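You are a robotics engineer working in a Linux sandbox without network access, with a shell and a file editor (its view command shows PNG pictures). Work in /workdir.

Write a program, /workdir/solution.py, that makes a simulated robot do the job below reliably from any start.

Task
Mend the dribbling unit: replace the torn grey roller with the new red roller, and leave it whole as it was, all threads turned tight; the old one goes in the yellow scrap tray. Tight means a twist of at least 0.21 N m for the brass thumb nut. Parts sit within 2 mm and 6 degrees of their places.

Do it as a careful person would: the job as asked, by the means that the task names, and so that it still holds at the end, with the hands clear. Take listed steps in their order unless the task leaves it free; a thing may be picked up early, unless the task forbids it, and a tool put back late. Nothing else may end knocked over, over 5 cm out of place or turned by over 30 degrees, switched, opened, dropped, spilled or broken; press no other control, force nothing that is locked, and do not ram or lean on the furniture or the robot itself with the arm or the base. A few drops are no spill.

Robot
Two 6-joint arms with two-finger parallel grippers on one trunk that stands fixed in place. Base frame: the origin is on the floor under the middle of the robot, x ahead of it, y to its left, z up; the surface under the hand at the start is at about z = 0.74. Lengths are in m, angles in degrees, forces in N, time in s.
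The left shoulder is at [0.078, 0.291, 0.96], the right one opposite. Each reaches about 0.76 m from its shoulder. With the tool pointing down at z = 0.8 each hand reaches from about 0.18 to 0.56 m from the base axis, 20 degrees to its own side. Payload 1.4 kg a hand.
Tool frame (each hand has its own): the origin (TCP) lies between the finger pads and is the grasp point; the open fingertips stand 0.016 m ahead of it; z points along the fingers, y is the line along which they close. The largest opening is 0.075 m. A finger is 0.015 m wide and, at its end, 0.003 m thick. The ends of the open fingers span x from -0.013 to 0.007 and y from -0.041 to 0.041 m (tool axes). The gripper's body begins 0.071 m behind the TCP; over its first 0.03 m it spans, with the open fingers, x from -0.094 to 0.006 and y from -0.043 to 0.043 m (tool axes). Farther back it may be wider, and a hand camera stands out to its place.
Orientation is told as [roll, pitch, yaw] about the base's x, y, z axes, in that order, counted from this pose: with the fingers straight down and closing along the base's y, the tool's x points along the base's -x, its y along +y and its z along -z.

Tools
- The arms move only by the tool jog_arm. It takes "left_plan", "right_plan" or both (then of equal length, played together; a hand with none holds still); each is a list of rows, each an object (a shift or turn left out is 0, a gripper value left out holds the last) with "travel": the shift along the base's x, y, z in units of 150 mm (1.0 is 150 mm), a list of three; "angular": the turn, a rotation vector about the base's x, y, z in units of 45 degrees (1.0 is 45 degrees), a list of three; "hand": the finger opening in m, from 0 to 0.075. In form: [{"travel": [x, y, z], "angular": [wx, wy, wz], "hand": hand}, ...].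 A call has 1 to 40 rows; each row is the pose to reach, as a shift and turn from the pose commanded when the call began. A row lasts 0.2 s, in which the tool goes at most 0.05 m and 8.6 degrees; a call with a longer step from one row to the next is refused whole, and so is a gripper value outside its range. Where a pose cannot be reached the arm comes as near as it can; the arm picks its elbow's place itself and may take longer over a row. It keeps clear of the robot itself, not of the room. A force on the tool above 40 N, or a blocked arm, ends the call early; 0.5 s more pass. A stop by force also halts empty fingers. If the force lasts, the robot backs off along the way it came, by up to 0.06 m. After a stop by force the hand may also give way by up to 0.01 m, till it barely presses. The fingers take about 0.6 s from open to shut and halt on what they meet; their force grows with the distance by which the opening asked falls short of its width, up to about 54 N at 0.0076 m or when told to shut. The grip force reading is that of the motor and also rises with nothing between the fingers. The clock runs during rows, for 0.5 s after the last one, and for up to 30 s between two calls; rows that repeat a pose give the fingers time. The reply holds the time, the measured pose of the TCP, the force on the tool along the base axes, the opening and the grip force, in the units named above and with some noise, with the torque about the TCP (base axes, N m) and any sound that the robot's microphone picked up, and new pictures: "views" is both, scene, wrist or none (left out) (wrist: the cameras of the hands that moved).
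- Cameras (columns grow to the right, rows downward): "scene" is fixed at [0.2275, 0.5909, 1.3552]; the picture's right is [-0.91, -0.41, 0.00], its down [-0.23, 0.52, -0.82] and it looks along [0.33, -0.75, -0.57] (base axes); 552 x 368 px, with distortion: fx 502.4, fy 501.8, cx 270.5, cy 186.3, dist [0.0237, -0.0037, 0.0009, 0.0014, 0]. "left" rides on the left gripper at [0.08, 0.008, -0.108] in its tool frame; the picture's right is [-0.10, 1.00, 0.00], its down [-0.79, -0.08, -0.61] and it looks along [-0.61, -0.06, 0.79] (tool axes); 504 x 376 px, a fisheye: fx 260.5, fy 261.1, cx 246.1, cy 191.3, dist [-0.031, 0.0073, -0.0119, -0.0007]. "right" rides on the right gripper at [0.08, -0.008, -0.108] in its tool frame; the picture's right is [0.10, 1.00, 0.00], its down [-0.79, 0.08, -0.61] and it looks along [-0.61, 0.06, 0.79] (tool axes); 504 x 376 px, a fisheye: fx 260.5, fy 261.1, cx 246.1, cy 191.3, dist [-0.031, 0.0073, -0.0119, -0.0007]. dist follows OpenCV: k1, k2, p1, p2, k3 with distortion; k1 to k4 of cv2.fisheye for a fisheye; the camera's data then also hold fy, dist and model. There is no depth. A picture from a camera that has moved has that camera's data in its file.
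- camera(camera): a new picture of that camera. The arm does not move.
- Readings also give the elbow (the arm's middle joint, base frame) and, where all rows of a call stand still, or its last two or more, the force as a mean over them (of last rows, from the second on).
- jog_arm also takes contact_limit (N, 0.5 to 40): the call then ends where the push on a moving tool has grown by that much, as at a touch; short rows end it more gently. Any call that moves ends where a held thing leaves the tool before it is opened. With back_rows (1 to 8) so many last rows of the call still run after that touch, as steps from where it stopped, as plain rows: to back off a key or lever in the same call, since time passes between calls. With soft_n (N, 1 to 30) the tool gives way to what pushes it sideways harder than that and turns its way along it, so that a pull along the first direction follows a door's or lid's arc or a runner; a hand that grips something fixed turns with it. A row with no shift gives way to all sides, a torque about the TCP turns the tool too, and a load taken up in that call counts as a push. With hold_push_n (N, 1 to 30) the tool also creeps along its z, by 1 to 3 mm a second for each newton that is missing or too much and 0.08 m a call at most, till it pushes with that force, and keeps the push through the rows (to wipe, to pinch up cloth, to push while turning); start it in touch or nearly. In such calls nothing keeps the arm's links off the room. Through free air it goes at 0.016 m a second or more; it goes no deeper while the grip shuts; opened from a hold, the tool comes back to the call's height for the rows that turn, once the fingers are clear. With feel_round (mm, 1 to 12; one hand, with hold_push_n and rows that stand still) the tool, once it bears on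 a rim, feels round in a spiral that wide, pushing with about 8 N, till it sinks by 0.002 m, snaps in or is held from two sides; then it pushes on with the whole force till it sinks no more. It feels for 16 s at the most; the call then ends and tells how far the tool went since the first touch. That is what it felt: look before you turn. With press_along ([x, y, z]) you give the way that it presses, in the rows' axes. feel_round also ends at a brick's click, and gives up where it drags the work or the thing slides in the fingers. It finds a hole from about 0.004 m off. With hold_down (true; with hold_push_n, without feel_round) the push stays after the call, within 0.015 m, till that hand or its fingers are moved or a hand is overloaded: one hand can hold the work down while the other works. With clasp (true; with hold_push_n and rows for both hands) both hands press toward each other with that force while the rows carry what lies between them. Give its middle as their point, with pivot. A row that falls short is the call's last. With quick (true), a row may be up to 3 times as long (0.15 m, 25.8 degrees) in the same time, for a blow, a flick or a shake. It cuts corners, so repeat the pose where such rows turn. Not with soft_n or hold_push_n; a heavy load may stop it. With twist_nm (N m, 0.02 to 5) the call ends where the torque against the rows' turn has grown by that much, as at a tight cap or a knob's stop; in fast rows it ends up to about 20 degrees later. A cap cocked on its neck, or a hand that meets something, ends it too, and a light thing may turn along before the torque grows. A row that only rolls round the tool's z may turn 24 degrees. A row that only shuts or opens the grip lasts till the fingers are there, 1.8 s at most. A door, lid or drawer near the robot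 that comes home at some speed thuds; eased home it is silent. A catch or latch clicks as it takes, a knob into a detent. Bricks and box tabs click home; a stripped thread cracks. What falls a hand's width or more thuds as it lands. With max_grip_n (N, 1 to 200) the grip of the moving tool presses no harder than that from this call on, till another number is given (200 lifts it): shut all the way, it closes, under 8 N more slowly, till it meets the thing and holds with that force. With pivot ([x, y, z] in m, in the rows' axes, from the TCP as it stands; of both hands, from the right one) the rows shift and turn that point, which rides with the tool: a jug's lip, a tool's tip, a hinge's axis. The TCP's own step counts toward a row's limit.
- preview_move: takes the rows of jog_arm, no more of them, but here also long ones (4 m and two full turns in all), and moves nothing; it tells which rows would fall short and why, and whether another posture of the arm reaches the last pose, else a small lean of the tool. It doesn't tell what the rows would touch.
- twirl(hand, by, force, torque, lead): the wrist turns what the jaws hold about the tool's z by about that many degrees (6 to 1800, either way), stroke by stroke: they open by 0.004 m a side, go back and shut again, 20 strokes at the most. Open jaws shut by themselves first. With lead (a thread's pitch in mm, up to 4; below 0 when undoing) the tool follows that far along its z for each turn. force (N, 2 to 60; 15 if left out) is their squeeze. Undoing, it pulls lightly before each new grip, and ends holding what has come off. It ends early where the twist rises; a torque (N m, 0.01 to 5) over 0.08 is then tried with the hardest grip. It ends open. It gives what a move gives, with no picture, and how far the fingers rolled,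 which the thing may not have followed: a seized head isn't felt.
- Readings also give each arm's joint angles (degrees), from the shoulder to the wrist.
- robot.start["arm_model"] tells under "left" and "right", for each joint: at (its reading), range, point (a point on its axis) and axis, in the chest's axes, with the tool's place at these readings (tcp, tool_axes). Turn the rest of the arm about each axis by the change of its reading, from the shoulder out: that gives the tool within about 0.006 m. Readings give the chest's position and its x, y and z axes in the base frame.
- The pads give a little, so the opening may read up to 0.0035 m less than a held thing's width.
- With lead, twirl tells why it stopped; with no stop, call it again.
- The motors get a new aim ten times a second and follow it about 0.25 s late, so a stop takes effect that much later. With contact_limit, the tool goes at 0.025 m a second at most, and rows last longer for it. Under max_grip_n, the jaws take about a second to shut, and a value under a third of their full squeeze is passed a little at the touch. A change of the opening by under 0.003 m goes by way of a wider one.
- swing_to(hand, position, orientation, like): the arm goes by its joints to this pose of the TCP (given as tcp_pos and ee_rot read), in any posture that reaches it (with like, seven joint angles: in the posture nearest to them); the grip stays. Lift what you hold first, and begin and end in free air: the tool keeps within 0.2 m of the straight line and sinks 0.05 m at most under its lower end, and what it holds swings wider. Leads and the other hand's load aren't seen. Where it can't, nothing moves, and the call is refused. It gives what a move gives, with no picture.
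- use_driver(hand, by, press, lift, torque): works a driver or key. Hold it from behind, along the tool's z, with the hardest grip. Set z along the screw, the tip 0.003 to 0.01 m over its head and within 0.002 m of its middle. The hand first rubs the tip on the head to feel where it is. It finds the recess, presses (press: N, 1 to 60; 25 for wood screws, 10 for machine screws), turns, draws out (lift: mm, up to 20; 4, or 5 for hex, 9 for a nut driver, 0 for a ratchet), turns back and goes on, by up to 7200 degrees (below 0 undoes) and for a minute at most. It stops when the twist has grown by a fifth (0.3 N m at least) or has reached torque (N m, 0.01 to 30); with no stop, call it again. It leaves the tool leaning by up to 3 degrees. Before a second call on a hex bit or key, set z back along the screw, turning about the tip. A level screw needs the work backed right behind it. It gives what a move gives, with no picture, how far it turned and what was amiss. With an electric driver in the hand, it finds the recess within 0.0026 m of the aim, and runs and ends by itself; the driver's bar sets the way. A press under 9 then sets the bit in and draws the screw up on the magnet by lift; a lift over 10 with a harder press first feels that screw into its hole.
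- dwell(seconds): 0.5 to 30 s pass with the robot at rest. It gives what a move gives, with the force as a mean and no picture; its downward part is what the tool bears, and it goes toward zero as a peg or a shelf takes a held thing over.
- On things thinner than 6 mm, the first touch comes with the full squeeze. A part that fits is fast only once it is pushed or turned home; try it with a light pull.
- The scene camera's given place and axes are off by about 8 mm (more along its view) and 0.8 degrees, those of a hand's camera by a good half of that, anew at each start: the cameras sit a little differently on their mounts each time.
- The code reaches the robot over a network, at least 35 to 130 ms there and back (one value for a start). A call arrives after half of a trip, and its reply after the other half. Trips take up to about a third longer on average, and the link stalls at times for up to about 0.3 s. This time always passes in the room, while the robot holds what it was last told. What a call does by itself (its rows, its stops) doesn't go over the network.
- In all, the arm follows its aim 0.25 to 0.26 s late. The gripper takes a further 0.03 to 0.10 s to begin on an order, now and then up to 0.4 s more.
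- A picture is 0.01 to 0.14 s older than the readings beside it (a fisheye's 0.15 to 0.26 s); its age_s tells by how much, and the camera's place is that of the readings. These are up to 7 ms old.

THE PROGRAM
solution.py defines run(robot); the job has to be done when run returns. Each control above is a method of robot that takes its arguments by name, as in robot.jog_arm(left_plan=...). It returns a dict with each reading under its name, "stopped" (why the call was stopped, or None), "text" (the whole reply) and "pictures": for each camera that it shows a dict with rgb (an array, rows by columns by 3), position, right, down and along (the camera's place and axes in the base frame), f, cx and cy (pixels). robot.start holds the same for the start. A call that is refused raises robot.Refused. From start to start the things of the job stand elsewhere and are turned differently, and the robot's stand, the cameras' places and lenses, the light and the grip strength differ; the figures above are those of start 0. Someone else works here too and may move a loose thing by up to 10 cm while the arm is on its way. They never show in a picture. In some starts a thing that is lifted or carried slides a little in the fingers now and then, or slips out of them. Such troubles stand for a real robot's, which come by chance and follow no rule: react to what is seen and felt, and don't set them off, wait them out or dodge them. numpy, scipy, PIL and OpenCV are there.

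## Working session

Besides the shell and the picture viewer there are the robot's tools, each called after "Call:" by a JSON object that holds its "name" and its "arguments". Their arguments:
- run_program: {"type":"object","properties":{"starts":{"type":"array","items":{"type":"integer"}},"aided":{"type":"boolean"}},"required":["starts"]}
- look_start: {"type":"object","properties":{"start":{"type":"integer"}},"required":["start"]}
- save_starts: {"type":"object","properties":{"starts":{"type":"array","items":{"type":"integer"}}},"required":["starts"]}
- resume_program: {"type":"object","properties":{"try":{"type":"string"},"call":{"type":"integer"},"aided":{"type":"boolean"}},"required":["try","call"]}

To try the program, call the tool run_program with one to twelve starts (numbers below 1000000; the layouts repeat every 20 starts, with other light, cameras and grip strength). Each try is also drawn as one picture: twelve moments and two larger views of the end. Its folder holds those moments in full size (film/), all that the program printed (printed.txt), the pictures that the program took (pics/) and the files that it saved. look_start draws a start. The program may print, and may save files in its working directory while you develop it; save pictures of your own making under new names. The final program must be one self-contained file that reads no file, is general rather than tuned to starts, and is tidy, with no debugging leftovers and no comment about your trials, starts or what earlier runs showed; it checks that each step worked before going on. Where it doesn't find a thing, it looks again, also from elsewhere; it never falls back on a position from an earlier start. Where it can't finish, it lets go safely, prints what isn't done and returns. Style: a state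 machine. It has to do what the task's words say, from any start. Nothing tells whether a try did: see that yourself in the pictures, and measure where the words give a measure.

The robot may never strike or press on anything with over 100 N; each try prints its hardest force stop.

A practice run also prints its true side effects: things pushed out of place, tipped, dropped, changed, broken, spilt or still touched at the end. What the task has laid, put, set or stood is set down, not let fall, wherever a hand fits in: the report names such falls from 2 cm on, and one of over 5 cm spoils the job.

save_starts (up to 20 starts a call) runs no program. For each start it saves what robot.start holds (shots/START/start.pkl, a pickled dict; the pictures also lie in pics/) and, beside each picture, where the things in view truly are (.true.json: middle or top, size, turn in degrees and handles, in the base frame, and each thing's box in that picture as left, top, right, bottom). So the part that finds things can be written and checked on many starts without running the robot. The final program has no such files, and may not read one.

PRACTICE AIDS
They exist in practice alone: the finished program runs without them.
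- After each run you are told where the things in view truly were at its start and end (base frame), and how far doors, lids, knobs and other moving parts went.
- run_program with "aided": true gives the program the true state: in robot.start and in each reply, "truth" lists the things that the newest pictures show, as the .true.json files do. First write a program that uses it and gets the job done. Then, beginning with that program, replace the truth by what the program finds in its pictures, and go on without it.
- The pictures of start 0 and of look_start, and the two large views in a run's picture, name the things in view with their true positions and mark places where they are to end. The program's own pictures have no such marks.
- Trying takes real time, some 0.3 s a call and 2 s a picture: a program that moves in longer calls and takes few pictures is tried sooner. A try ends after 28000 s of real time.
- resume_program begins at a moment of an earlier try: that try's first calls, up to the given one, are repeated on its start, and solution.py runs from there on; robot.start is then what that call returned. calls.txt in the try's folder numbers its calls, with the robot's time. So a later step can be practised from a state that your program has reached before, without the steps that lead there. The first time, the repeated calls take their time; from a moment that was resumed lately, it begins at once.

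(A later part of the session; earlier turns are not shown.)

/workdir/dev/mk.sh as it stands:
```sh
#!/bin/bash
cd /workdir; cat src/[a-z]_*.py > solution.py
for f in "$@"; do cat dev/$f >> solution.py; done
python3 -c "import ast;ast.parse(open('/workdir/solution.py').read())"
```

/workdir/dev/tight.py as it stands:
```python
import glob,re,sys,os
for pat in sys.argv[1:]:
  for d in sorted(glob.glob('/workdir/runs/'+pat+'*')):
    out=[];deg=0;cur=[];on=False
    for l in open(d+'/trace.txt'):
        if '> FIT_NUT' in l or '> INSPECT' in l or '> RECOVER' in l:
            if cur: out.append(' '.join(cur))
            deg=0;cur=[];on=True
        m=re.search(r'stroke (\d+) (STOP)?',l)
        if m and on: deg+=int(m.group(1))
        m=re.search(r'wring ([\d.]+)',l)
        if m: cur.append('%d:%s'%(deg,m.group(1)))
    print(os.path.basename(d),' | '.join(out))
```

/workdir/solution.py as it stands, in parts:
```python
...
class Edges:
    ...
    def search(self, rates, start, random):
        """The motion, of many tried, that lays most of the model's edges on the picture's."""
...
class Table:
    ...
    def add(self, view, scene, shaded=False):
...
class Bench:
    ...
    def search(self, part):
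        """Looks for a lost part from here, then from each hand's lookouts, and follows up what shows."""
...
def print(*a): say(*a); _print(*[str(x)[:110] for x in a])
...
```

```bash
cd /workdir && dev/mk.sh trace.py && cat dev/rep.sh
```

```text
#!/bin/bash
for d in "$@"; do echo "#### $d"; grep -E "====>|Trying|DROP|examine|   !|Traceback|Error|Not done|Letting|wring|The new" /workdir/runs/$d/trace.txt | cut -c1-${W:-210}; done
```

Call:
{"name": "run_program", "arguments": {"starts": [700,701,702,703,704,705,706,707,708,709,710,711]}}

```text
start 700: the program ran to its end; ended at 1195 s after 568 calls; force stops 0; side effects: none; picture: runs/045_start700/film.png
truly, at the start (base frame, m): new red roller middle [0.611, -0.029, 0.753], turned -150.0 degrees; blue clamp bridge middle [0.491, 0.05, 0.797], turned -90.0 degrees; brass thumb nut middle [0.507, 0.102, 0.803], turned -90.0 degrees; brass thumb nut middle [0.507, -0.002, 0.803], turned -90.0 degrees; torn grey roller middle [0.476, 0.05, 0.778], turned -90.0 degrees; yellow scrap tray top [0.5, -0.21, 0.744], turned -90.0 degrees; sponge middle [0.24, 0.27, 0.756]; yellow scrap tray middle [0.5, -0.21, 0.757], turned -90.0 degrees; orange ball middle [0.49, 0.4, 0.765], turned -90.0 degrees
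truly, at the end (base frame, m): new red roller middle [0.476, 0.05, 0.778], turned -90.0 degrees; blue clamp bridge middle [0.491, 0.051, 0.797], turned -90.0 degrees; brass thumb nut middle [0.507, 0.102, 0.803], turned 29.0 degrees; brass thumb nut middle [0.507, -0.002, 0.803], turned 28.0 degrees; torn grey roller middle [0.501, -0.194, 0.757], turned -90.0 degrees; yellow scrap tray top [0.5, -0.21, 0.744], turned -90.0 degrees; sponge middle [0.24, 0.27, 0.756]; orange ball middle [0.49, 0.4, 0.765], turned -90.0 degrees; yellow scrap tray middle [0.5, -0.21, 0.757], turned -90.0 degrees; oil can middle [0.64, -0.45, 0.833], turned 60.0 degrees
Trying to take the thumb nuts off: stopped in row 6 (left hand): the held thing left the tool; the commanded p
The new roller is in, both thumb nuts are tight and the torn roller lies in the tray.

start 701: the program ran to its end; ended at 1218 s after 615 calls; force stops 0; side effects: none; picture: runs/045_start701/film.png
truly, at the start (base frame, m): new red roller middle [0.426, 0.097, 0.753], turned 125.0 degrees; blue clamp bridge middle [0.541, 0.1, 0.797], turned -90.0 degrees; brass thumb nut middle [0.557, 0.152, 0.803], turned -90.0 degrees; brass thumb nut middle [0.557, 0.048, 0.803], turned -90.0 degrees; torn grey roller middle [0.526, 0.1, 0.778], turned -90.0 degrees; yellow scrap tray top [0.55, -0.16, 0.744], turned -90.0 degrees; sponge middle [0.29, 0.32, 0.756]; yellow scrap tray middle [0.55, -0.16, 0.757], turned -90.0 degrees
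truly, at the end (base frame, m): new red roller middle [0.526, 0.1, 0.778], turned -90.0 degrees; blue clamp bridge middle [0.542, 0.099, 0.797], turned -90.0 degrees; brass thumb nut middle [0.557, 0.152, 0.803], turned 38.0 degrees; brass thumb nut middle [0.557, 0.048, 0.803], turned -130.0 degrees; torn grey roller middle [0.548, -0.142, 0.757], turned -90.0 degrees; yellow scrap tray top [0.55, -0.16, 0.744], turned -90.0 degrees; sponge middle [0.29, 0.32, 0.756]; orange ball middle [0.54, 0.45, 0.765], turned -90.0 degrees; yellow scrap tray middle [0.55, -0.16, 0.757], turned -90.0 degrees
The new roller is in, both thumb nuts are tight and the torn roller lies in the tray.

start 702: the program ran to its end; ended at 1144 s after 552 calls; force stops 0; side effects: none; picture: runs/045_start702/film.png
truly, at the start (base frame, m): new red roller middle [0.512, 0.177, 0.753], turned 9.0 degrees; blue clamp bridge middle [0.491, 0.05, 0.797], turned -90.0 degrees; brass thumb nut middle [0.507, 0.102, 0.803], turned -90.0 degrees; brass thumb nut middle [0.507, -0.002, 0.803], turned -90.0 degrees; torn grey roller middle [0.476, 0.05, 0.778], turned -90.0 degrees; yellow scrap tray top [0.5, -0.21, 0.744], turned -90.0 degrees; sponge middle [0.24, 0.27, 0.756]; yellow scrap tray middle [0.5, -0.21, 0.757], turned -90.0 degrees; orange ball middle [0.49, 0.4, 0.765], turned -90.0 degrees
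truly, at the end (base frame, m): new red roller middle [0.476, 0.05, 0.778], turned -90.0 degrees; blue clamp bridge middle [0.492, 0.049, 0.797], turned -90.0 degrees; brass thumb nut middle [0.507, 0.102, 0.803], turned 90.0 degrees; brass thumb nut middle [0.507, -0.002, 0.803], turned 127.0 degrees; torn grey roller middle [0.497, -0.191, 0.757], turned -91.0 degrees; yellow scrap tray top [0.5, -0.21, 0.744], turned -90.0 degrees; sponge middle [0.24, 0.27, 0.756]; orange ball middle [0.49, 0.4, 0.765], turned -90.0 degrees; yellow scrap tray middle [0.5, -0.21, 0.757], turned -90.0 degrees; oil can middle [0.64, -0.45, 0.833], turned 60.0 degrees
The new roller is in, both thumb nuts are tight and the torn roller lies in the tray.

start 703: the program ran to its end; ended at 1189 s after 593 calls; force stops 0; side effects: none; picture: runs/045_start703/film.png
truly, at the start (base frame, m): new red roller middle [0.57, 0.22, 0.753], turned 141.0 degrees; blue clamp bridge middle [0.491, 0.05, 0.797], turned -90.0 degrees; brass thumb nut middle [0.507, 0.102, 0.803], turned -90.0 degrees; brass thumb nut middle [0.507, -0.002, 0.803], turned -90.0 degrees; torn grey roller middle [0.476, 0.05, 0.778], turned -90.0 degrees; yellow scrap tray top [0.5, -0.21, 0.744], turned -90.0 degrees; sponge middle [0.24, 0.27, 0.756]; orange ball middle [0.49, 0.4, 0.765], turned -90.0 degrees; yellow scrap tray middle [0.5, -0.21, 0.757], turned -90.0 degrees
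truly, at the end (base frame, m): new red roller middle [0.476, 0.05, 0.778], turned -90.0 degrees; blue clamp bridge middle [0.492, 0.05, 0.797], turned -90.0 degrees; brass thumb nut middle [0.507, 0.102, 0.803], turned 63.0 degrees; brass thumb nut middle [0.507, -0.002, 0.803], turned -99.0 degrees; torn grey roller middle [0.498, -0.193, 0.757], turned -90.0 degrees; yellow scrap tray top [0.5, -0.21, 0.744], turned -90.0 degrees; sponge middle [0.24, 0.27, 0.756]; orange ball middle [0.49, 0.4, 0.765], turned -90.0 degrees; yellow scrap tray middle [0.5, -0.21, 0.757], turned -90.0 degrees; oil can middle [0.64, -0.45, 0.833], turned 60.0 degrees
The new roller is in, both thumb nuts are tight and the torn roller lies in the tray.

start 704: the program ran to its end; ended at 1282 s after 627 calls; force stops 0; side effects: none; picture: runs/045_start704/film.png
truly, at the start (base frame, m): new red roller middle [0.359, 0.095, 0.753], turned -17.0 degrees; blue clamp bridge middle [0.491, 0.05, 0.797], turned -90.0 degrees; brass thumb nut middle [0.507, 0.102, 0.803], turned -90.0 degrees; brass thumb nut middle [0.507, -0.002, 0.803], turned -90.0 degrees; torn grey roller middle [0.476, 0.05, 0.778], turned -90.0 degrees; yellow scrap tray top [0.5, -0.21, 0.744], turned -90.0 degrees; sponge middle [0.24, 0.27, 0.756]; yellow scrap tray middle [0.5, -0.21, 0.757], turned -90.0 degrees; leaflet middle [0.678, 0.132, 0.873], turned -99.0 degrees; orange ball middle [0.49, 0.4, 0.765], turned -90.0 degrees
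truly, at the end (base frame, m): new red roller middle [0.476, 0.05, 0.778], turned -90.0 degrees; blue clamp bridge middle [0.491, 0.05, 0.797], turned -89.0 degrees; brass thumb nut middle [0.507, 0.102, 0.803], turned -112.0 degrees; brass thumb nut middle [0.507, -0.002, 0.803], turned 61.0 degrees; torn grey roller middle [0.497, -0.195, 0.757], turned -90.0 degrees; yellow scrap tray top [0.5, -0.21, 0.744], turned -90.0 degrees; sponge middle [0.24, 0.27, 0.756]; orange ball middle [0.49, 0.4, 0.765], turned -90.0 degrees; yellow scrap tray middle [0.5, -0.21, 0.757], turned -90.0 degrees
Trying to fit the new roller: the fingers do not hold the new red roller
The new roller is in, both thumb nuts are tight and the torn roller lies in the tray.

start 705: the program ran to its end; ended at 1131 s after 555 calls; force stops 0; side effects: none; picture: runs/045_start705/film.png
truly, at the start (base frame, m): new red roller middle [0.583, 0.031, 0.753], turned -87.0 degrees; blue clamp bridge middle [0.491, 0.1, 0.797], turned -90.0 degrees; brass thumb nut middle [0.507, 0.152, 0.803], turned -90.0 degrees; brass thumb nut middle [0.507, 0.048, 0.803], turned -90.0 degrees; torn grey roller middle [0.476, 0.1, 0.778], turned -90.0 degrees; yellow scrap tray top [0.5, -0.16, 0.744], turned -90.0 degrees; sponge middle [0.24, 0.32, 0.756]; yellow scrap tray middle [0.5, -0.16, 0.757], turned -90.0 degrees; orange ball middle [0.49, 0.45, 0.765], turned -90.0 degrees
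truly, at the end (base frame, m): new red roller middle [0.476, 0.1, 0.778], turned -90.0 degrees; blue clamp bridge middle [0.492, 0.1, 0.797], turned -90.0 degrees; brass thumb nut middle [0.507, 0.152, 0.803], turned 62.0 degrees; brass thumb nut middle [0.507, 0.048, 0.803], turned 27.0 degrees; torn grey roller middle [0.496, -0.146, 0.757], turned -90.0 degrees; yellow scrap tray top [0.5, -0.16, 0.744], turned -90.0 degrees; sponge middle [0.24, 0.32, 0.756]; orange ball middle [0.49, 0.45, 0.765], turned -90.0 degrees; yellow scrap tray middle [0.5, -0.16, 0.757], turned -90.0 degrees
The new roller is in, both thumb nuts are tight and the torn roller lies in the tray.

start 706: the program ran to its end; ended at 1304 s after 662 calls; force stops 0; side effects: none; picture: runs/045_start706/film.png
truly, at the start (base frame, m): new red roller middle [0.413, 0.152, 0.753], turned 95.0 degrees; blue clamp bridge middle [0.491, -0.05, 0.797], turned -90.0 degrees; brass thumb nut middle [0.507, 0.002, 0.803], turned -90.0 degrees; brass thumb nut middle [0.507, -0.102, 0.803], turned -90.0 degrees; torn grey roller middle [0.476, -0.05, 0.778], turned -90.0 degrees; yellow scrap tray top [0.5, -0.31, 0.744], turned -90.0 degrees; sponge middle [0.24, 0.17, 0.756]; yellow scrap tray middle [0.5, -0.31, 0.757], turned -90.0 degrees; orange ball middle [0.49, 0.3, 0.765], turned -90.0 degrees
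truly, at the end (base frame, m): new red roller middle [0.476, -0.05, 0.778], turned -90.0 degrees; blue clamp bridge middle [0.492, -0.05, 0.797], turned -90.0 degrees; brass thumb nut middle [0.507, 0.002, 0.803], turned -10.0 degrees; brass thumb nut middle [0.507, -0.102, 0.803], turned 40.0 degrees; torn grey roller middle [0.5, -0.293, 0.757], turned -90.0 degrees; yellow scrap tray top [0.5, -0.31, 0.744], turned -90.0 degrees; sponge middle [0.24, 0.17, 0.756]; orange ball middle [0.49, 0.3, 0.765], turned -90.0 degrees; yellow scrap tray middle [0.5, -0.31, 0.757], turned -90.0 degrees
Trying to take the thumb nuts off: the fingers do not hold the brass thumb nut
The new roller is in, both thumb nuts are tight and the torn roller lies in the tray.

start 707: the program ran to its end; ended at 1246 s after 617 calls; force stops 0; side effects: none; picture: runs/045_start707/film.png
truly, at the start (base frame, m): new red roller middle [0.404, 0.235, 0.753], turned -74.0 degrees; blue clamp bridge middle [0.541, 0.1, 0.797], turned -90.0 degrees; brass thumb nut middle [0.557, 0.152, 0.803], turned -90.0 degrees; brass thumb nut middle [0.557, 0.048, 0.803], turned -90.0 degrees; torn grey roller middle [0.526, 0.1, 0.778], turned -90.0 degrees; yellow scrap tray top [0.55, -0.16, 0.744], turned -90.0 degrees; sponge middle [0.29, 0.32, 0.756]; orange ball middle [0.54, 0.45, 0.765], turned -90.0 degrees; yellow scrap tray middle [0.55, -0.16, 0.757], turned -90.0 degrees
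truly, at the end (base frame, m): new red roller middle [0.526, 0.1, 0.778], turned -90.0 degrees; blue clamp bridge middle [0.541, 0.099, 0.797], turned -89.0 degrees; brass thumb nut middle [0.557, 0.152, 0.803], turned 28.0 degrees; brass thumb nut middle [0.557, 0.048, 0.803], turned 9.0 degrees; torn grey roller middle [0.548, -0.139, 0.757], turned -91.0 degrees; yellow scrap tray top [0.55, -0.16, 0.744], turned -90.0 degrees; sponge middle [0.29, 0.32, 0.756]; orange ball middle [0.54, 0.45, 0.765], turned -90.0 degrees; yellow scrap tray middle [0.55, -0.16, 0.757], turned -90.0 degrees
The new roller is in, both thumb nuts are tight and the torn roller lies in the tray.

start 708: the program ran to its end; ended at 1227 s after 610 calls; force stops 0; side effects: none; picture: runs/045_start708/film.png
truly, at the start (base frame, m): new red roller middle [0.389, 0.157, 0.753], turned 158.0 degrees; blue clamp bridge middle [0.541, 0.1, 0.797], turned -90.0 degrees; brass thumb nut middle [0.557, 0.152, 0.803], turned -90.0 degrees; brass thumb nut middle [0.557, 0.048, 0.803], turned -90.0 degrees; torn grey roller middle [0.526, 0.1, 0.778], turned -90.0 degrees; yellow scrap tray top [0.55, -0.16, 0.744], turned -90.0 degrees; sponge middle [0.29, 0.32, 0.756]; yellow scrap tray middle [0.55, -0.16, 0.757], turned -90.0 degrees
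truly, at the end (base frame, m): new red roller middle [0.526, 0.1, 0.778], turned -90.0 degrees; blue clamp bridge middle [0.542, 0.1, 0.797], turned -90.0 degrees; brass thumb nut middle [0.557, 0.152, 0.803], turned -7.0 degrees; brass thumb nut middle [0.557, 0.048, 0.803], turned -35.0 degrees; torn grey roller middle [0.548, -0.144, 0.757], turned -90.0 degrees; yellow scrap tray top [0.55, -0.16, 0.744], turned -90.0 degrees; sponge middle [0.29, 0.32, 0.756]; orange ball middle [0.54, 0.45, 0.765], turned -90.0 degrees; yellow scrap tray middle [0.55, -0.16, 0.757], turned -90.0 degrees
Trying to take the bridge off: the fingers do not hold the blue clamp bridge
The new roller is in, both thumb nuts are tight and the torn roller lies in the tray.

start 709: the program ran to its end; ended at 1194 s after 608 calls; force stops 0; side effects: none; picture: runs/045_start709/film.png
truly, at the start (base frame, m): new red roller middle [0.431, 0.206, 0.753], turned 23.0 degrees; blue clamp bridge middle [0.541, 0.1, 0.797], turned -90.0 degrees; brass thumb nut middle [0.557, 0.152, 0.803], turned -90.0 degrees; brass thumb nut middle [0.557, 0.048, 0.803], turned -90.0 degrees; torn grey roller middle [0.526, 0.1, 0.778], turned -90.0 degrees; yellow scrap tray top [0.55, -0.16, 0.744], turned -90.0 degrees; sponge middle [0.29, 0.32, 0.756]; orange ball middle [0.54, 0.45, 0.765], turned -90.0 degrees; yellow scrap tray middle [0.55, -0.16, 0.757], turned -90.0 degrees; leaflet middle [0.731, 0.203, 0.873], turned -94.0 degrees
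truly, at the end (base frame, m): new red roller middle [0.526, 0.1, 0.778], turned -90.0 degrees; blue clamp bridge middle [0.542, 0.099, 0.797], turned -90.0 degrees; brass thumb nut middle [0.557, 0.152, 0.803], turned 68.0 degrees; brass thumb nut middle [0.557, 0.048, 0.803], turned 12.0 degrees; torn grey roller middle [0.55, -0.145, 0.757], turned -91.0 degrees; yellow scrap tray top [0.55, -0.158, 0.744], turned -90.0 degrees; sponge middle [0.29, 0.32, 0.756]; orange ball middle [0.54, 0.45, 0.765], turned -90.0 degrees
The new roller is in, both thumb nuts are tight and the torn roller lies in the tray.

start 710: the program ran to its end; ended at 1312 s after 661 calls; force stops 0; side effects: none; picture: runs/045_start710/film.png
truly, at the start (base frame, m): new red roller middle [0.42, 0.132, 0.753], turned 94.0 degrees; blue clamp bridge middle [0.491, -0.05, 0.797], turned -90.0 degrees; brass thumb nut middle [0.507, 0.002, 0.803], turned -90.0 degrees; brass thumb nut middle [0.507, -0.102, 0.803], turned -90.0 degrees; torn grey roller middle [0.476, -0.05, 0.778], turned -90.0 degrees; yellow scrap tray top [0.5, -0.31, 0.744], turned -90.0 degrees; orange ball middle [0.49, 0.3, 0.765], turned -90.0 degrees; sponge middle [0.24, 0.17, 0.756]; yellow scrap tray middle [0.5, -0.31, 0.757], turned -90.0 degrees
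truly, at the end (base frame, m): new red roller middle [0.476, -0.05, 0.778], turned -90.0 degrees; blue clamp bridge middle [0.491, -0.049, 0.797], turned -91.0 degrees; brass thumb nut middle [0.507, 0.002, 0.803], turned -8.0 degrees; brass thumb nut middle [0.507, -0.102, 0.803], turned -177.0 degrees; torn grey roller middle [0.501, -0.293, 0.757], turned -90.0 degrees; yellow scrap tray top [0.5, -0.31, 0.744], turned -90.0 degrees; sponge middle [0.24, 0.17, 0.756]; orange ball middle [0.49, 0.3, 0.765], turned -90.0 degrees; yellow scrap tray middle [0.5, -0.31, 0.757], turned -90.0 degrees
Trying to screw the thumb nuts on tight: the fingers do not hold the brass thumb nut
Trying to screw the thumb nuts on tight: stopped in row 5 (right hand): the held thing left the tool; the comm
The new roller is in, both thumb nuts are tight and the torn roller lies in the tray.

start 711: the program ran to its end; ended at 1097 s after 564 calls; force stops 0; side effects: none; picture: runs/045_start711/film.png
truly, at the start (base frame, m): new red roller middle [0.585, 0.136, 0.753], turned -86.0 degrees; blue clamp bridge middle [0.491, 0.1, 0.797], turned -90.0 degrees; brass thumb nut middle [0.507, 0.152, 0.803], turned -90.0 degrees; brass thumb nut middle [0.507, 0.048, 0.803], turned -90.0 degrees; torn grey roller middle [0.476, 0.1, 0.778], turned -90.0 degrees; yellow scrap tray top [0.5, -0.16, 0.744], turned -90.0 degrees; sponge middle [0.24, 0.32, 0.756]; yellow scrap tray middle [0.5, -0.16, 0.757], turned -90.0 degrees; orange ball middle [0.49, 0.45, 0.765], turned -90.0 degrees
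truly, at the end (base frame, m): new red roller middle [0.476, 0.1, 0.778], turned -90.0 degrees; blue clamp bridge middle [0.491, 0.1, 0.797], turned -90.0 degrees; brass thumb nut middle [0.507, 0.152, 0.803], turned 94.0 degrees; brass thumb nut middle [0.507, 0.048, 0.803], turned 89.0 degrees; torn grey roller middle [0.498, -0.145, 0.757], turned -55.0 degrees; yellow scrap tray top [0.501, -0.162, 0.744], turned -90.0 degrees; sponge middle [0.24, 0.32, 0.756]; orange ball middle [0.49, 0.45, 0.765], turned -90.0 degrees; yellow scrap tray middle [0.501, -0.162, 0.757], turned -90.0 degrees
The new roller is in, both thumb nuts are tight and the torn roller lies in the tray.
```

```bash
cd /workdir && export OMP_NUM_THREADS=1 OPENBLAS_NUM_THREADS=1 && for s in 700 704 706 708 710; do echo "### $s"; grep -n -B6 -A3 "Trying" runs/045_start$s/trace.txt | cut -c1-220; grep "examine" runs/045_start$s/trace.txt | cut -c1-200; done; python3 dev/tight.py 045
```

```text
### 700
124- 194|   choose (384 109 740.3 y-0 t0) 0s
125- 194|   choose (384 109 740.3 y-0 t0) 0s
126- 195|   travel l (377 110 793.2 y-4 t29) lag [-1.9 0.5 -1.7] o26.6 F[0.1 -0.1 0.3] Tz-0.06 5s
127- 197|     learn l 0.62 n220 [-1.2 1.7 0.3 -0.2 -0.4 -0.2]
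128- 197|     refit c5 0.68 m0.73 (381 111 774.4 y0 t0) [-0.6 0.0 0.4 -0.2 -0.2 0.0]
129- 198|    ! jog_arm ['stopped in row 6 (left hand): the held thing left the tool; the commanded pose is now the measured one']
130: 199| Trying to take the thumb nuts off: stopped in row 6 (left hand): the held thing left the tool; the commanded pose is now the measured one
131- 199| ==========> RECOVER 756s
132- 203|     learn l 0.62 n355 [0.1 -0.1 0.6 0.3 0.4 0.3]
133- 204|   travel l (381 104 850.3 y-104 t22) lag [0.5 0.0 0.3] o74.6 F[-1.4 0.6 0.1] Tz-0.01 3s
 209|   examine True [380.3 103.8 740.0] (374 104 739.1 y-32 t1)  18s
### 704
197- 257|     refit c6 0.55 m0.58 (363 92 752.6 y74 t0) [0.6 1.7 -0.4 0.1 0.2 0.1]
198- 258|   creep l (343 99 776.4 y-16 t13) lag [-0.0 1.2 -1.8] o40.9 F[-3.3 0.3 1.0] Tz0.03 2s
199- 260|     refit c6 0.54 m0.56 (362 92 753.0 y73 t0) [-0.8 0.1 0.4 0.1 0.2 -0.1]
200- 260|     refit c6 0.54 m0.56 (362 92 753.2 y73 t1) [-0.1 0.1 0.2 0.0 0.1 -0.0]
201- 260|     refit c6 0.36 m0.45 (361 92 753.3 y-107 t1) [-0.5 0.2 0.3 0.1 0.3 -0.0]
202- 261|   creep l (345 97 762.4 y-17 t14) lag [0.1 1.0 -0.9] o40.9 F[-2.0 1.5 1.1] Tz0.05 2s
203: 265| Trying to fit the new roller: the fingers do not hold the new red roller
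204- 265| ==========> RECOVER 880s
205- 269|     learn l 0.67 n93 [0.7 -0.1 -0.9 0.3 -0.2 0.4]
206- 270|   travel l (358 73 849.9 y-104 t22) lag [-1.0 -0.0 -0.1] o74.8 F[1.8 -2.0 -0.8] Tz-0.01 3s
 275|   examine True [359.3 72.8 740.0] (353 75 750.4 y70 t0)  25s
### 706
66-  95|   stroke 121  h6.0 r (537 -105 822.0 y90 t30) lag [0.3 -0.6 1.1] o26.7 F[-6.2 -1.5 0.6] Tz-0.05  16s
67-  98|   stroke 121  h6.0 r (536 -104 822.3 y90 t30) lag [-0.6 0.3 1.1] o26.3 F[-5.7 -1.2 -1.1] Tz0.03  14s
68- 101|   stroke 81  h6.0 r (533 -103 822.1 y50 t30) lag [-0.6 -0.6 0.8] o25.7 F[-3.9 -1.4 0.3] Tz-0.01  13s
69- 102|   rise r (534 -104 832.7 y50 t30) lag [0.9 -1.3 0.4] o25.7 F[3.7 0.6 -2.9] Tz0.01 3s
70- 102|   comes_off True 3s
71- 105|     learn r 0.59 n493 [-0.1 0.2 -0.5 -0.0 -0.3 0.0]
72: 105| Trying to take the thumb nuts off: the fingers do not hold the brass thumb nut
73- 105| ==========> RECOVER 409s
74- 109|     learn r 0.59 n479 [-0.5 0.8 -0.2 0.1 -0.0 0.0]
75- 110|   travel r (536 -100 897.1 y-14 t22) lag [-1.0 -1.0 1.3] o75.1 F[-0.9 -0.5 -0.6] Tz0.03 4s
 115|   examine True [536.9 -99.2 810.8] (537 -99 802.0 y4 t0)  22s
### 708
147- 218|     learn l 0.45 n335 [0.6 2.1 1.1 -0.4 -0.4 -0.5]
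148- 218|     refit c4 0.57 m0.57 (549 93 786.0 y-3 t0) [-0.0 -0.2 -0.0 -0.3 0.0 0.1]
149- 219|   creep l (542 94 830.0 y-3 t30) lag [-2.0 -0.4 -2.1] o67.0 F[1.9 -0.2 1.2] Tz0.01 2s
150- 221|     learn l 0.52 n474 [-0.5 0.5 0.4 -0.2 -0.6 -0.2]
151- 221|     refit c4 0.58 m0.61 (549 93 785.9 y-3 t0) [0.3 -0.2 -0.1 -0.1 0.0 -0.1]
152- 222|   creep l (547 93 817.2 y-3 t31) lag [1.4 -0.9 1.0] o67.0 F[-5.2 2.4 -0.1] Tz-0.04 2s
153: 226| Trying to take the bridge off: the fingers do not hold the blue clamp bridge
154- 226| ==========> RECOVER 773s
155- 231|   travel l (579 132 850.4 y-73 t38) lag [0.6 0.7 0.4] o74.8 F[-5.5 0.5 0.4] Tz-0.03 3s
156- 234|   travel l (551 102 849.0 y-13 t38) lag [-0.5 0.2 -1.0] o74.8 F[5.5 -1.8 -1.0] Tz-0.01 3s
 236|   examine True [590.5 93.3 740.0] (550 95 786.8 y-4 t1)  26s
### 710
379- 470|     refit c5 0.64 m0.69 (405 21 739.8 y-31 t0) [-0.5 0.7 0.4 -0.0 0.0 0.0]
380- 471|   creep r (401 21 777.2 y-31 t30) lag [0.5 -0.9 -0.6] o43.8 F[-0.2 1.0 0.6] Tz-0.03 2s
381- 473|     learn r 0.51 n131 [-0.8 1.5 -1.3 -0.2 -0.6 -0.1]
382- 473|     refit c5 0.57 m0.62 (404 22 739.4 y-31 t0) [-0.5 0.8 -0.4 -0.0 -0.1 0.0]
383- 474|   creep r (399 24 758.3 y-31 t30) lag [-0.8 -1.5 -1.2] o43.8 F[1.2 1.7 4.6] Tz0.09 2s
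384- 478|     learn r 0.58 n137 [-0.4 -0.7 -1.7 0.0 -0.1 0.1]
385: 478| Trying to screw the thumb nuts on tight: the fingers do not hold the brass thumb nut
386- 478| ==========> RECOVER 1428s
387- 482|     learn r 0.58 n269 [-0.2 -0.6 1.8 0.2 0.4 0.1]
388- 483|   travel r (408 13 850.0 y-28 t22) lag [0.1 0.4 0.0] o74.7 F[0.5 1.2 -2.1] Tz0.00 3s
--
435- 491|     refit c5 0.61 m0.67 (401 17 740.4 y-31 t1) [0.2 0.6 -1.6 -0.0 -0.0 0.0]
436- 492|   creep r (396 20 776.9 y-31 t29) lag [0.0 0.9 -0.2] o43.7 F[0.2 -0.7 0.9] Tz0.00 4s
437- 494|     learn r 0.50 n120 [0.6 -0.3 -0.9 0.0 -0.4 -0.2]
438- 494|     refit c5 0.60 m0.64 (400 18 739.8 y-31 t0) [-0.2 0.3 -0.6 -0.1 -0.4 -0.0]
439- 495|   creep r (395 19 758.6 y-31 t30) lag [-0.7 -0.3 -0.9] o43.7 F[0.6 -0.1 1.0] Tz-0.07 3s
440- 497|    ! jog_arm ['stopped in row 5 (right hand): the held thing left the tool; the commanded pose is now the measured one']
441: 498| Trying to screw the thumb nuts on tight: stopped in row 5 (right hand): the held thing left the tool; the commanded pose is now the measured one
442- 498| ==========> RECOVER 1489s
443- 502|     learn r 0.58 n277 [-0.8 0.3 -0.5 0.1 -0.1 0.1]
444- 503|   travel r (407 12 850.3 y-33 t22) lag [-0.1 0.2 0.3] o74.9 F[-3.7 -3.9 -0.8] Tz-0.06 3s
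 488|   examine True [407.9 12.4 740.0] (400 17 742.0 y-31 t1)  20s
 508|   examine True [407.5 11.8 740.0] (399 16 742.3 y-31 t1)  19s
045_start700 2187:0.44 | 2231:0.62
045_start701 1570:0.13 1626:0.10 2146:0.24 2146:0.75 | 2183:0.46
045_start702 1154:0.08 2156:0.44 | 2185:0.46
045_start703 2093:0.11 2152:0.27 2152:0.61 | 2225:0.56
045_start704 1874:0.09 2172:0.15 2174:0.47 | 2265:0.32 2265:0.54
045_start705 2165:0.53 | 2179:0.32 2179:0.78
045_start706 2192:0.15 2216:0.28 2216:0.77 | 530:0.10 1779:0.10 2143:0.19 2146:0.19 2177:0.69
045_start707 2191:0.56 | 1945:0.10 2077:0.11 2134:0.49
045_start708 2176:0.46 | 2177:0.22 2177:0.68
045_start709 1085:0.12 1731:0.08 2142:0.09 2360:0.54 | 2185:0.45
045_start710 2168:0.49 | 626:0.09 2001:0.09 2139:0.16 2209:0.57
045_start711 2185:0.44 | 2177:0.46
```

View /workdir/runs/045_start710/film.png

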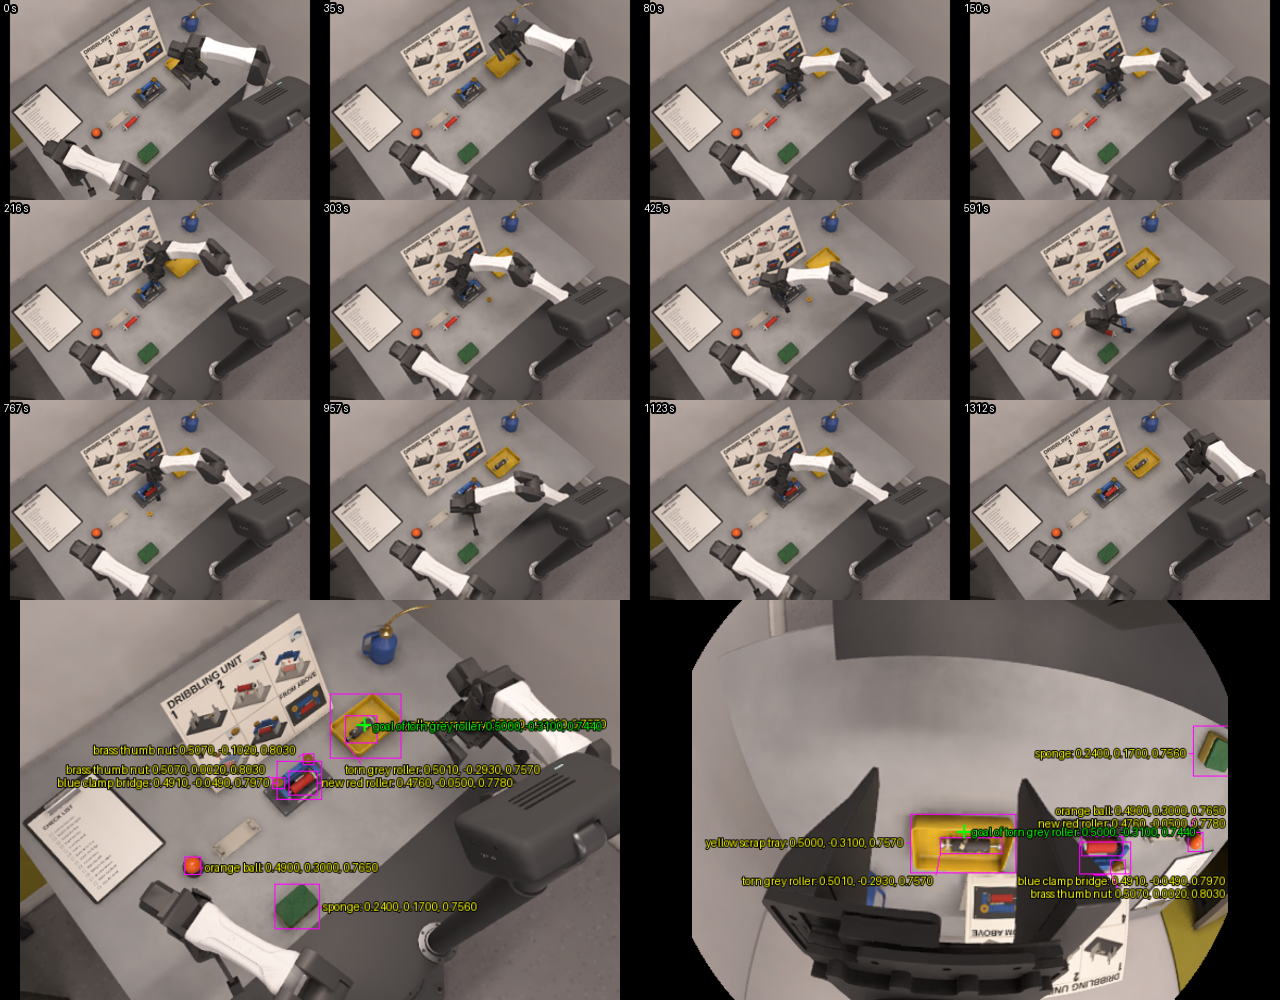

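```bash
cd /workdir && dev/mk.sh && wc -l solution.py && (python3 -m pyflakes solution.py 2>&1 | head) ; python3 - <<'EOF'
import ast,re,collections
s=open('/workdir/solution.py').read(); t=ast.parse(s)
names=collections.Counter(re.findall(r'[A-Za-z_]\w*',s))
defs=set()
for n in ast.walk(t):
    if isinstance(n,(ast.FunctionDef,ast.ClassDef)): defs.add(n.name)
    if isinstance(n,ast.Name) and isinstance(n.ctx,ast.Store): defs.add(n.id)
    if isinstance(n,ast.Attribute) and isinstance(n.ctx,ast.Store): defs.add(n.attr)
    if isinstance(n,ast.arg): defs.add(n.arg)
print('used once:',[d for d in defs if names[d]==1])
print('longest lines',sorted((len(l),i+1) for i,l in enumerate(s.split('\n')))[-8:])
print('over 120:',sum(len(l)>120 for l in s.split('\n')))
for i,l in enumerate(s.split('\n')):
    if '#' in l or re.search(r'\bopen\(|pickle|truth|print\(|sleep',l): print(i+1,l.strip()[:150])
EOF
grep -n -B3 -A1 "^# ----" solution.py | head -80
```

```text
1932 solution.py
python3.13: No module named pyflakes
used once: ['scrap_old', 'force', 'fit_bridge', 'give_up', 'remove_nut', 'inspect', 'wrap', 'fit_new', 'fit_nut', 'remove_bridge', 'recover']
longest lines [(127, 997), (127, 1296), (128, 1463), (129, 1492), (129, 1700), (130, 1546), (131, 816), (133, 1346)]
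over 120: 27
25 # ---------------------------------------------------------------------------------- geometry
109 # ------------------------------------------------------------------------------ shape models
259 # ------------------------------------------------------------------------------------- parts
261 # The unit's frame lies on the table under the middle of its plate: y runs along the roller away
262 # from the gear, x from the roller toward the studs. Sizes in the shapes are in millimetres.
337 spare: float = 16 * MM   # by which the fingers open wider as they come
338 slant: float = 0.0       # of their way there, from straight down (0) to along the fingers (1)
339 askew: float = 0.0       # degrees by which they turn the part as they shut
385 length: float            # of its coloured patch, seen from above
386 top: float               # height of that patch when it lies on the table
387 rest: float = 0.0        # height of its frame when it lies on the table
388 play: float = 0.0        # by which it may show off its seat and still be in it
389 thread: float = 0.0      # by which it sinks in its seat as it is screwed on
390 hovers: tuple = ()       # heights over its seat at which the hand stops to look
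391 grasps: tuple = ()       # for when it sits in the unit or on the table
392 rescues: tuple = ()      # more grasps, for when it has fallen
393 turns: tuple = ()        # turns that leave it the same
394 axis: tuple = None       # about which it is round
395 twins: tuple = ()        # moves after which it looks much the same
396 tumbles: tuple = ()      # attitudes in which to look for it when it has fallen
397 yaws: tuple = ()         # at which it is laid aside
398 rolls: tuple = ()        # at which it can be set down if not upright, in groups, the best first
458 # ------------------------------------------------------------------------------------ vision
675 # -------------------------------------------------------------------------------------- arms
684 # How near the fingertips, and the camera at two heights, may come to the robot's own body.
924 # ----------------------------------------------------------------------------------- finding
926 # How well a model has to lie on the picture, on a scale to 1; a grey thing's faint edges count for more.
1104 # ------------------------------------------------------------------------ looking and moving
1106 # Poses for the left hand, mirrored for the right: x, y, z in mm, yaw and lean in degrees.
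1130 # Poses to shun: of the tool where a grasp or a close look came to nothing, of a part where it lay awkwardly.
1361 # ---------------------------------------------------------------------------------- carrying
1645 # -------------------------------------------------------------------------------- thumb nuts
1649 # Twists as read, in N m; the joints' friction may account for 0.12 of them.
1780 # ------------------------------------------------------------------------- the state machine
1794 # A picture or a pose that makes no sense ends in one of the last two errors.
1812 print(f"Trying to {TASKS[self.task]}: {trouble}")
1887 print("The new roller is in, both thumb nuts are tight and the torn roller lies in the tray.")
1926 print(f"Letting go: {trouble}")
1927 print("Not done: " + "; ".join(task for state, task in TASKS.items() if state.value >= self.task.value))
22-FINGERS_DOWN = np.diag([-1.0, 1.0, -1.0])
23-
24-
25:# ---------------------------------------------------------------------------------- geometry
26-
--
106-    return pose(point - axes @ pinch, axes)
107-
108-
109:# ------------------------------------------------------------------------------ shape models
110-
--
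256-    return np.min([shape.distance(apply(inverse(frame), points)) for shape, frame in scene], axis=0)
257-
258-
259:# ------------------------------------------------------------------------------------- parts
260-
--
455-        return heights.min() < 5 * MM and heights.max() < 35 * MM
456-
457-
458:# ------------------------------------------------------------------------------------ vision
459-
--
672-    basis[3:, 3:] = (frame[:3, :3] * np.radians(turns)).T
673-    return basis[np.r_[shifts, turns] != 0]
674-
675:# -------------------------------------------------------------------------------------- arms
676-
--
921-        return fit.match > 0.6
922-
923-
924:# ----------------------------------------------------------------------------------- finding
925-
--
1101-        return layer[index[..., 0], index[..., 1]]
1102-
1103-
1104:# ------------------------------------------------------------------------ looking and moving
1105-
--
1358-        return False
1359-
1360-
1361:# ---------------------------------------------------------------------------------- carrying
1362-
--
1642-            self.hand.rise(HOVER)
1643-
1644-
1645:# -------------------------------------------------------------------------------- thumb nuts
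1646-
--
1777-        return peak
1778-
1779-
1780:# ------------------------------------------------------------------------- the state machine
1781-
```

```bash
cd /workdir && cp solution.py /tmp/before.py && for f in src/[a-z]_*.py; do awk -v f=$f 'length>120{print f":"NR": "$0}' $f; done; grep -n "spread" src/*.py; head -3 src/e_arm.py | cat -A | cut -c1-40; tail -3 src/d_vis.py | cat -A | cut -c1-60
```

```text
src/b_model.py:106:         self.middle, self.extent = (self.points.min(axis=0) + self.points.max(axis=0)) / 2, np.ptp(self.points, axis=0) / 2
src/c_parts.py:67:                                                         for lower, upper, count in zip(sections, sections[1:], (2, 5, 2))])
src/c_parts.py:121:     return [spun(Z, yaw) @ spun(X, pitch) @ spun(Y, roll) for yaw in range(0, 360, 20) for pitch in pitches for roll in rolls]
src/c_parts.py:148:     rescues=in_tight_places([on_nut(0, lean, depth=depth, cost=5 - depth) for lean in range(0, 360, 10) for depth in (5, 2)]
src/e_arm.py:53:             steps = np.linalg.solve(rates.swapaxes(-1, -2) @ rates + 1e-5 * np.eye(6), rates.swapaxes(-1, -2) @ errors)[..., 0]
src/e_arm.py:54:             angles = np.clip(angles + steps / np.maximum(1, 2 * np.abs(steps).max(axis=-1, keepdims=True)), *self.limits)
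src/e_arm.py:142:         ahead = np.minimum(tools[..., 0, 3] - NEAREST_TIPS, eyes[..., 0] - np.interp(eyes[..., 2], CAMERA_HEIGHTS, NEAREST_CAMERA))
src/e_arm.py:208:         position, orientation, like = (self.reply[f"{self.name}_{key}"] for key in ("tcp_pos", "ee_rot", "joint angles"))
src/e_arm.py:244:         fit = Fit(view, self.own(), [], freedom((4, 4, 4), (0.1, 0.1, 0.1), tool), view.camera[:3, 3], (24, 12, 6, 3, 3))
src/f_find.py:76:                     fits.append(refit(view, kind.colour, pieces, guess, others, freedom((8, 8, 6), (2, 2, 7)), (20, 10, 5, 3)))
src/f_find.py:92:         reach = min(cast(view.local(scene), toward[None])[0][0], norm(view.on_level(view.pixels(toward), TABLE_Z) - eye))
src/f_find.py:133:     sure, frame = refit(first[0], kind.colour, alone(kind), frame, first[1], freedom([7] * 3, [12] * 3), (24, 12, 6, 3, 3))
src/g_bench.py:72:             swept = np.vstack([apply(hand.pose_at(angles), centres) for angles in hand.rows(over, 0.012, 0.5) + over[:1]])
src/g_bench.py:102:         sure, frame = refit(view, part.kind.colour, alone(part.kind), part.frame, others, freedom(shifts, turns), reaches)
src/g_bench.py:195:                 hidden = cast(placed(self.scene(), pose(-eye)), unit_vector(aim - eye)[None])[0][0] < norm(aim - eye) - 12 * MM
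src/g_bench.py:245:         seeds = [seed for seed in (settled(kind.shape, part.frame, scene), self.unit @ part.seat) if norm(seed[:3, 3] - point) < 0.1]
src/h_carry.py:41:         if distance_to(scene, carried).min() < -2 * MM or distance_to([(part.kind.shape, frame)], swept).min() < 0.5 * MM:
src/h_carry.py:76:             places = [place for place in self.parking(part, rolls) if all(gap(place, other) > 0.06 for other in self.sprawls)]
src/h_carry.py:96:         taking, leaving = start.max(axis=2), self.merits(part, grasps, turned(part, places)).max(axis=2, initial=-np.inf)
src/h_carry.py:105:         self.put(places if by_spot is None else [spot for spot, value in zip(spots, by_spot[best]) if value > values[best] - 2])
src/h_carry.py:134:             shifts, turns = ((0.5, 0.5, 0.5), (0.3, 0.3, 0.3)) if part.seated else ((slack, slack, slack / 2), (0.8, 0.8, slack))
src/h_carry.py:149:         (kept, _), (swapped, frame) = (refit(view, RED, alone(part.kind), part.frame @ spun(Z, half), self.in_view(part),
src/h_carry.py:176:             fits.append(refit(view, part.kind.colour, alone(part.kind), tool @ self.hold, self.in_view(part), basis, reaches))
src/h_carry.py:188:         values = self.merit(self.hand, self.held, frames, [grasp])[0] - [gap(frame @ grasp.tool, here) / 0.03 for frame in frames]
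src/i_job.py:58:         hand.play([hand.target, back[1], back[1]] + hand.rows(back[1:], pace=1.2) + back[-1:] + hand.rows(down, 0.006), NUT_OPEN)
src/i_job.py:140: State = Enum("State", "SURVEY REMOVE_NUT REMOVE_BRIDGE SCRAP_OLD FIT_NEW FIT_BRIDGE FIT_NUT INSPECT RECOVER GIVE_UP DONE")
src/i_job.py:184:         steps = ((scrapped, State.SCRAP_OLD), (bench.new.seated, State.FIT_NEW), (bench.bridge.seated, State.FIT_BRIDGE),
src/d_vis.py:173:        spread, best = np.ones(len(start)), np.zeros(len(start))
src/d_vis.py:179:            trials = best + np.r_[[0 * best], random.normal(size=(1500, len(best)))] * spread
src/d_vis.py:184:            best, spread = elite[0], 1.2 * elite.std(axis=0) + 0.03
src/d_vis.py:193:        self.amounts, self.spread = np.zeros(len(basis)), np.eye(len(basis))
src/d_vis.py:205:                self.spread = np.linalg.inv(weighted @ rates + np.eye(len(step)))
src/d_vis.py:206:                step = self.spread @ (weighted @ places - self.amounts)
# --------------------------------------
$
ROW_SHIFT, ROW_TURN = 0.15, np.radians(4
    basis[3:, 3:] = (frame[:3, :3] * np.radians(turns)).T$
    return basis[np.r_[shifts, turns] != 0]$
$
```

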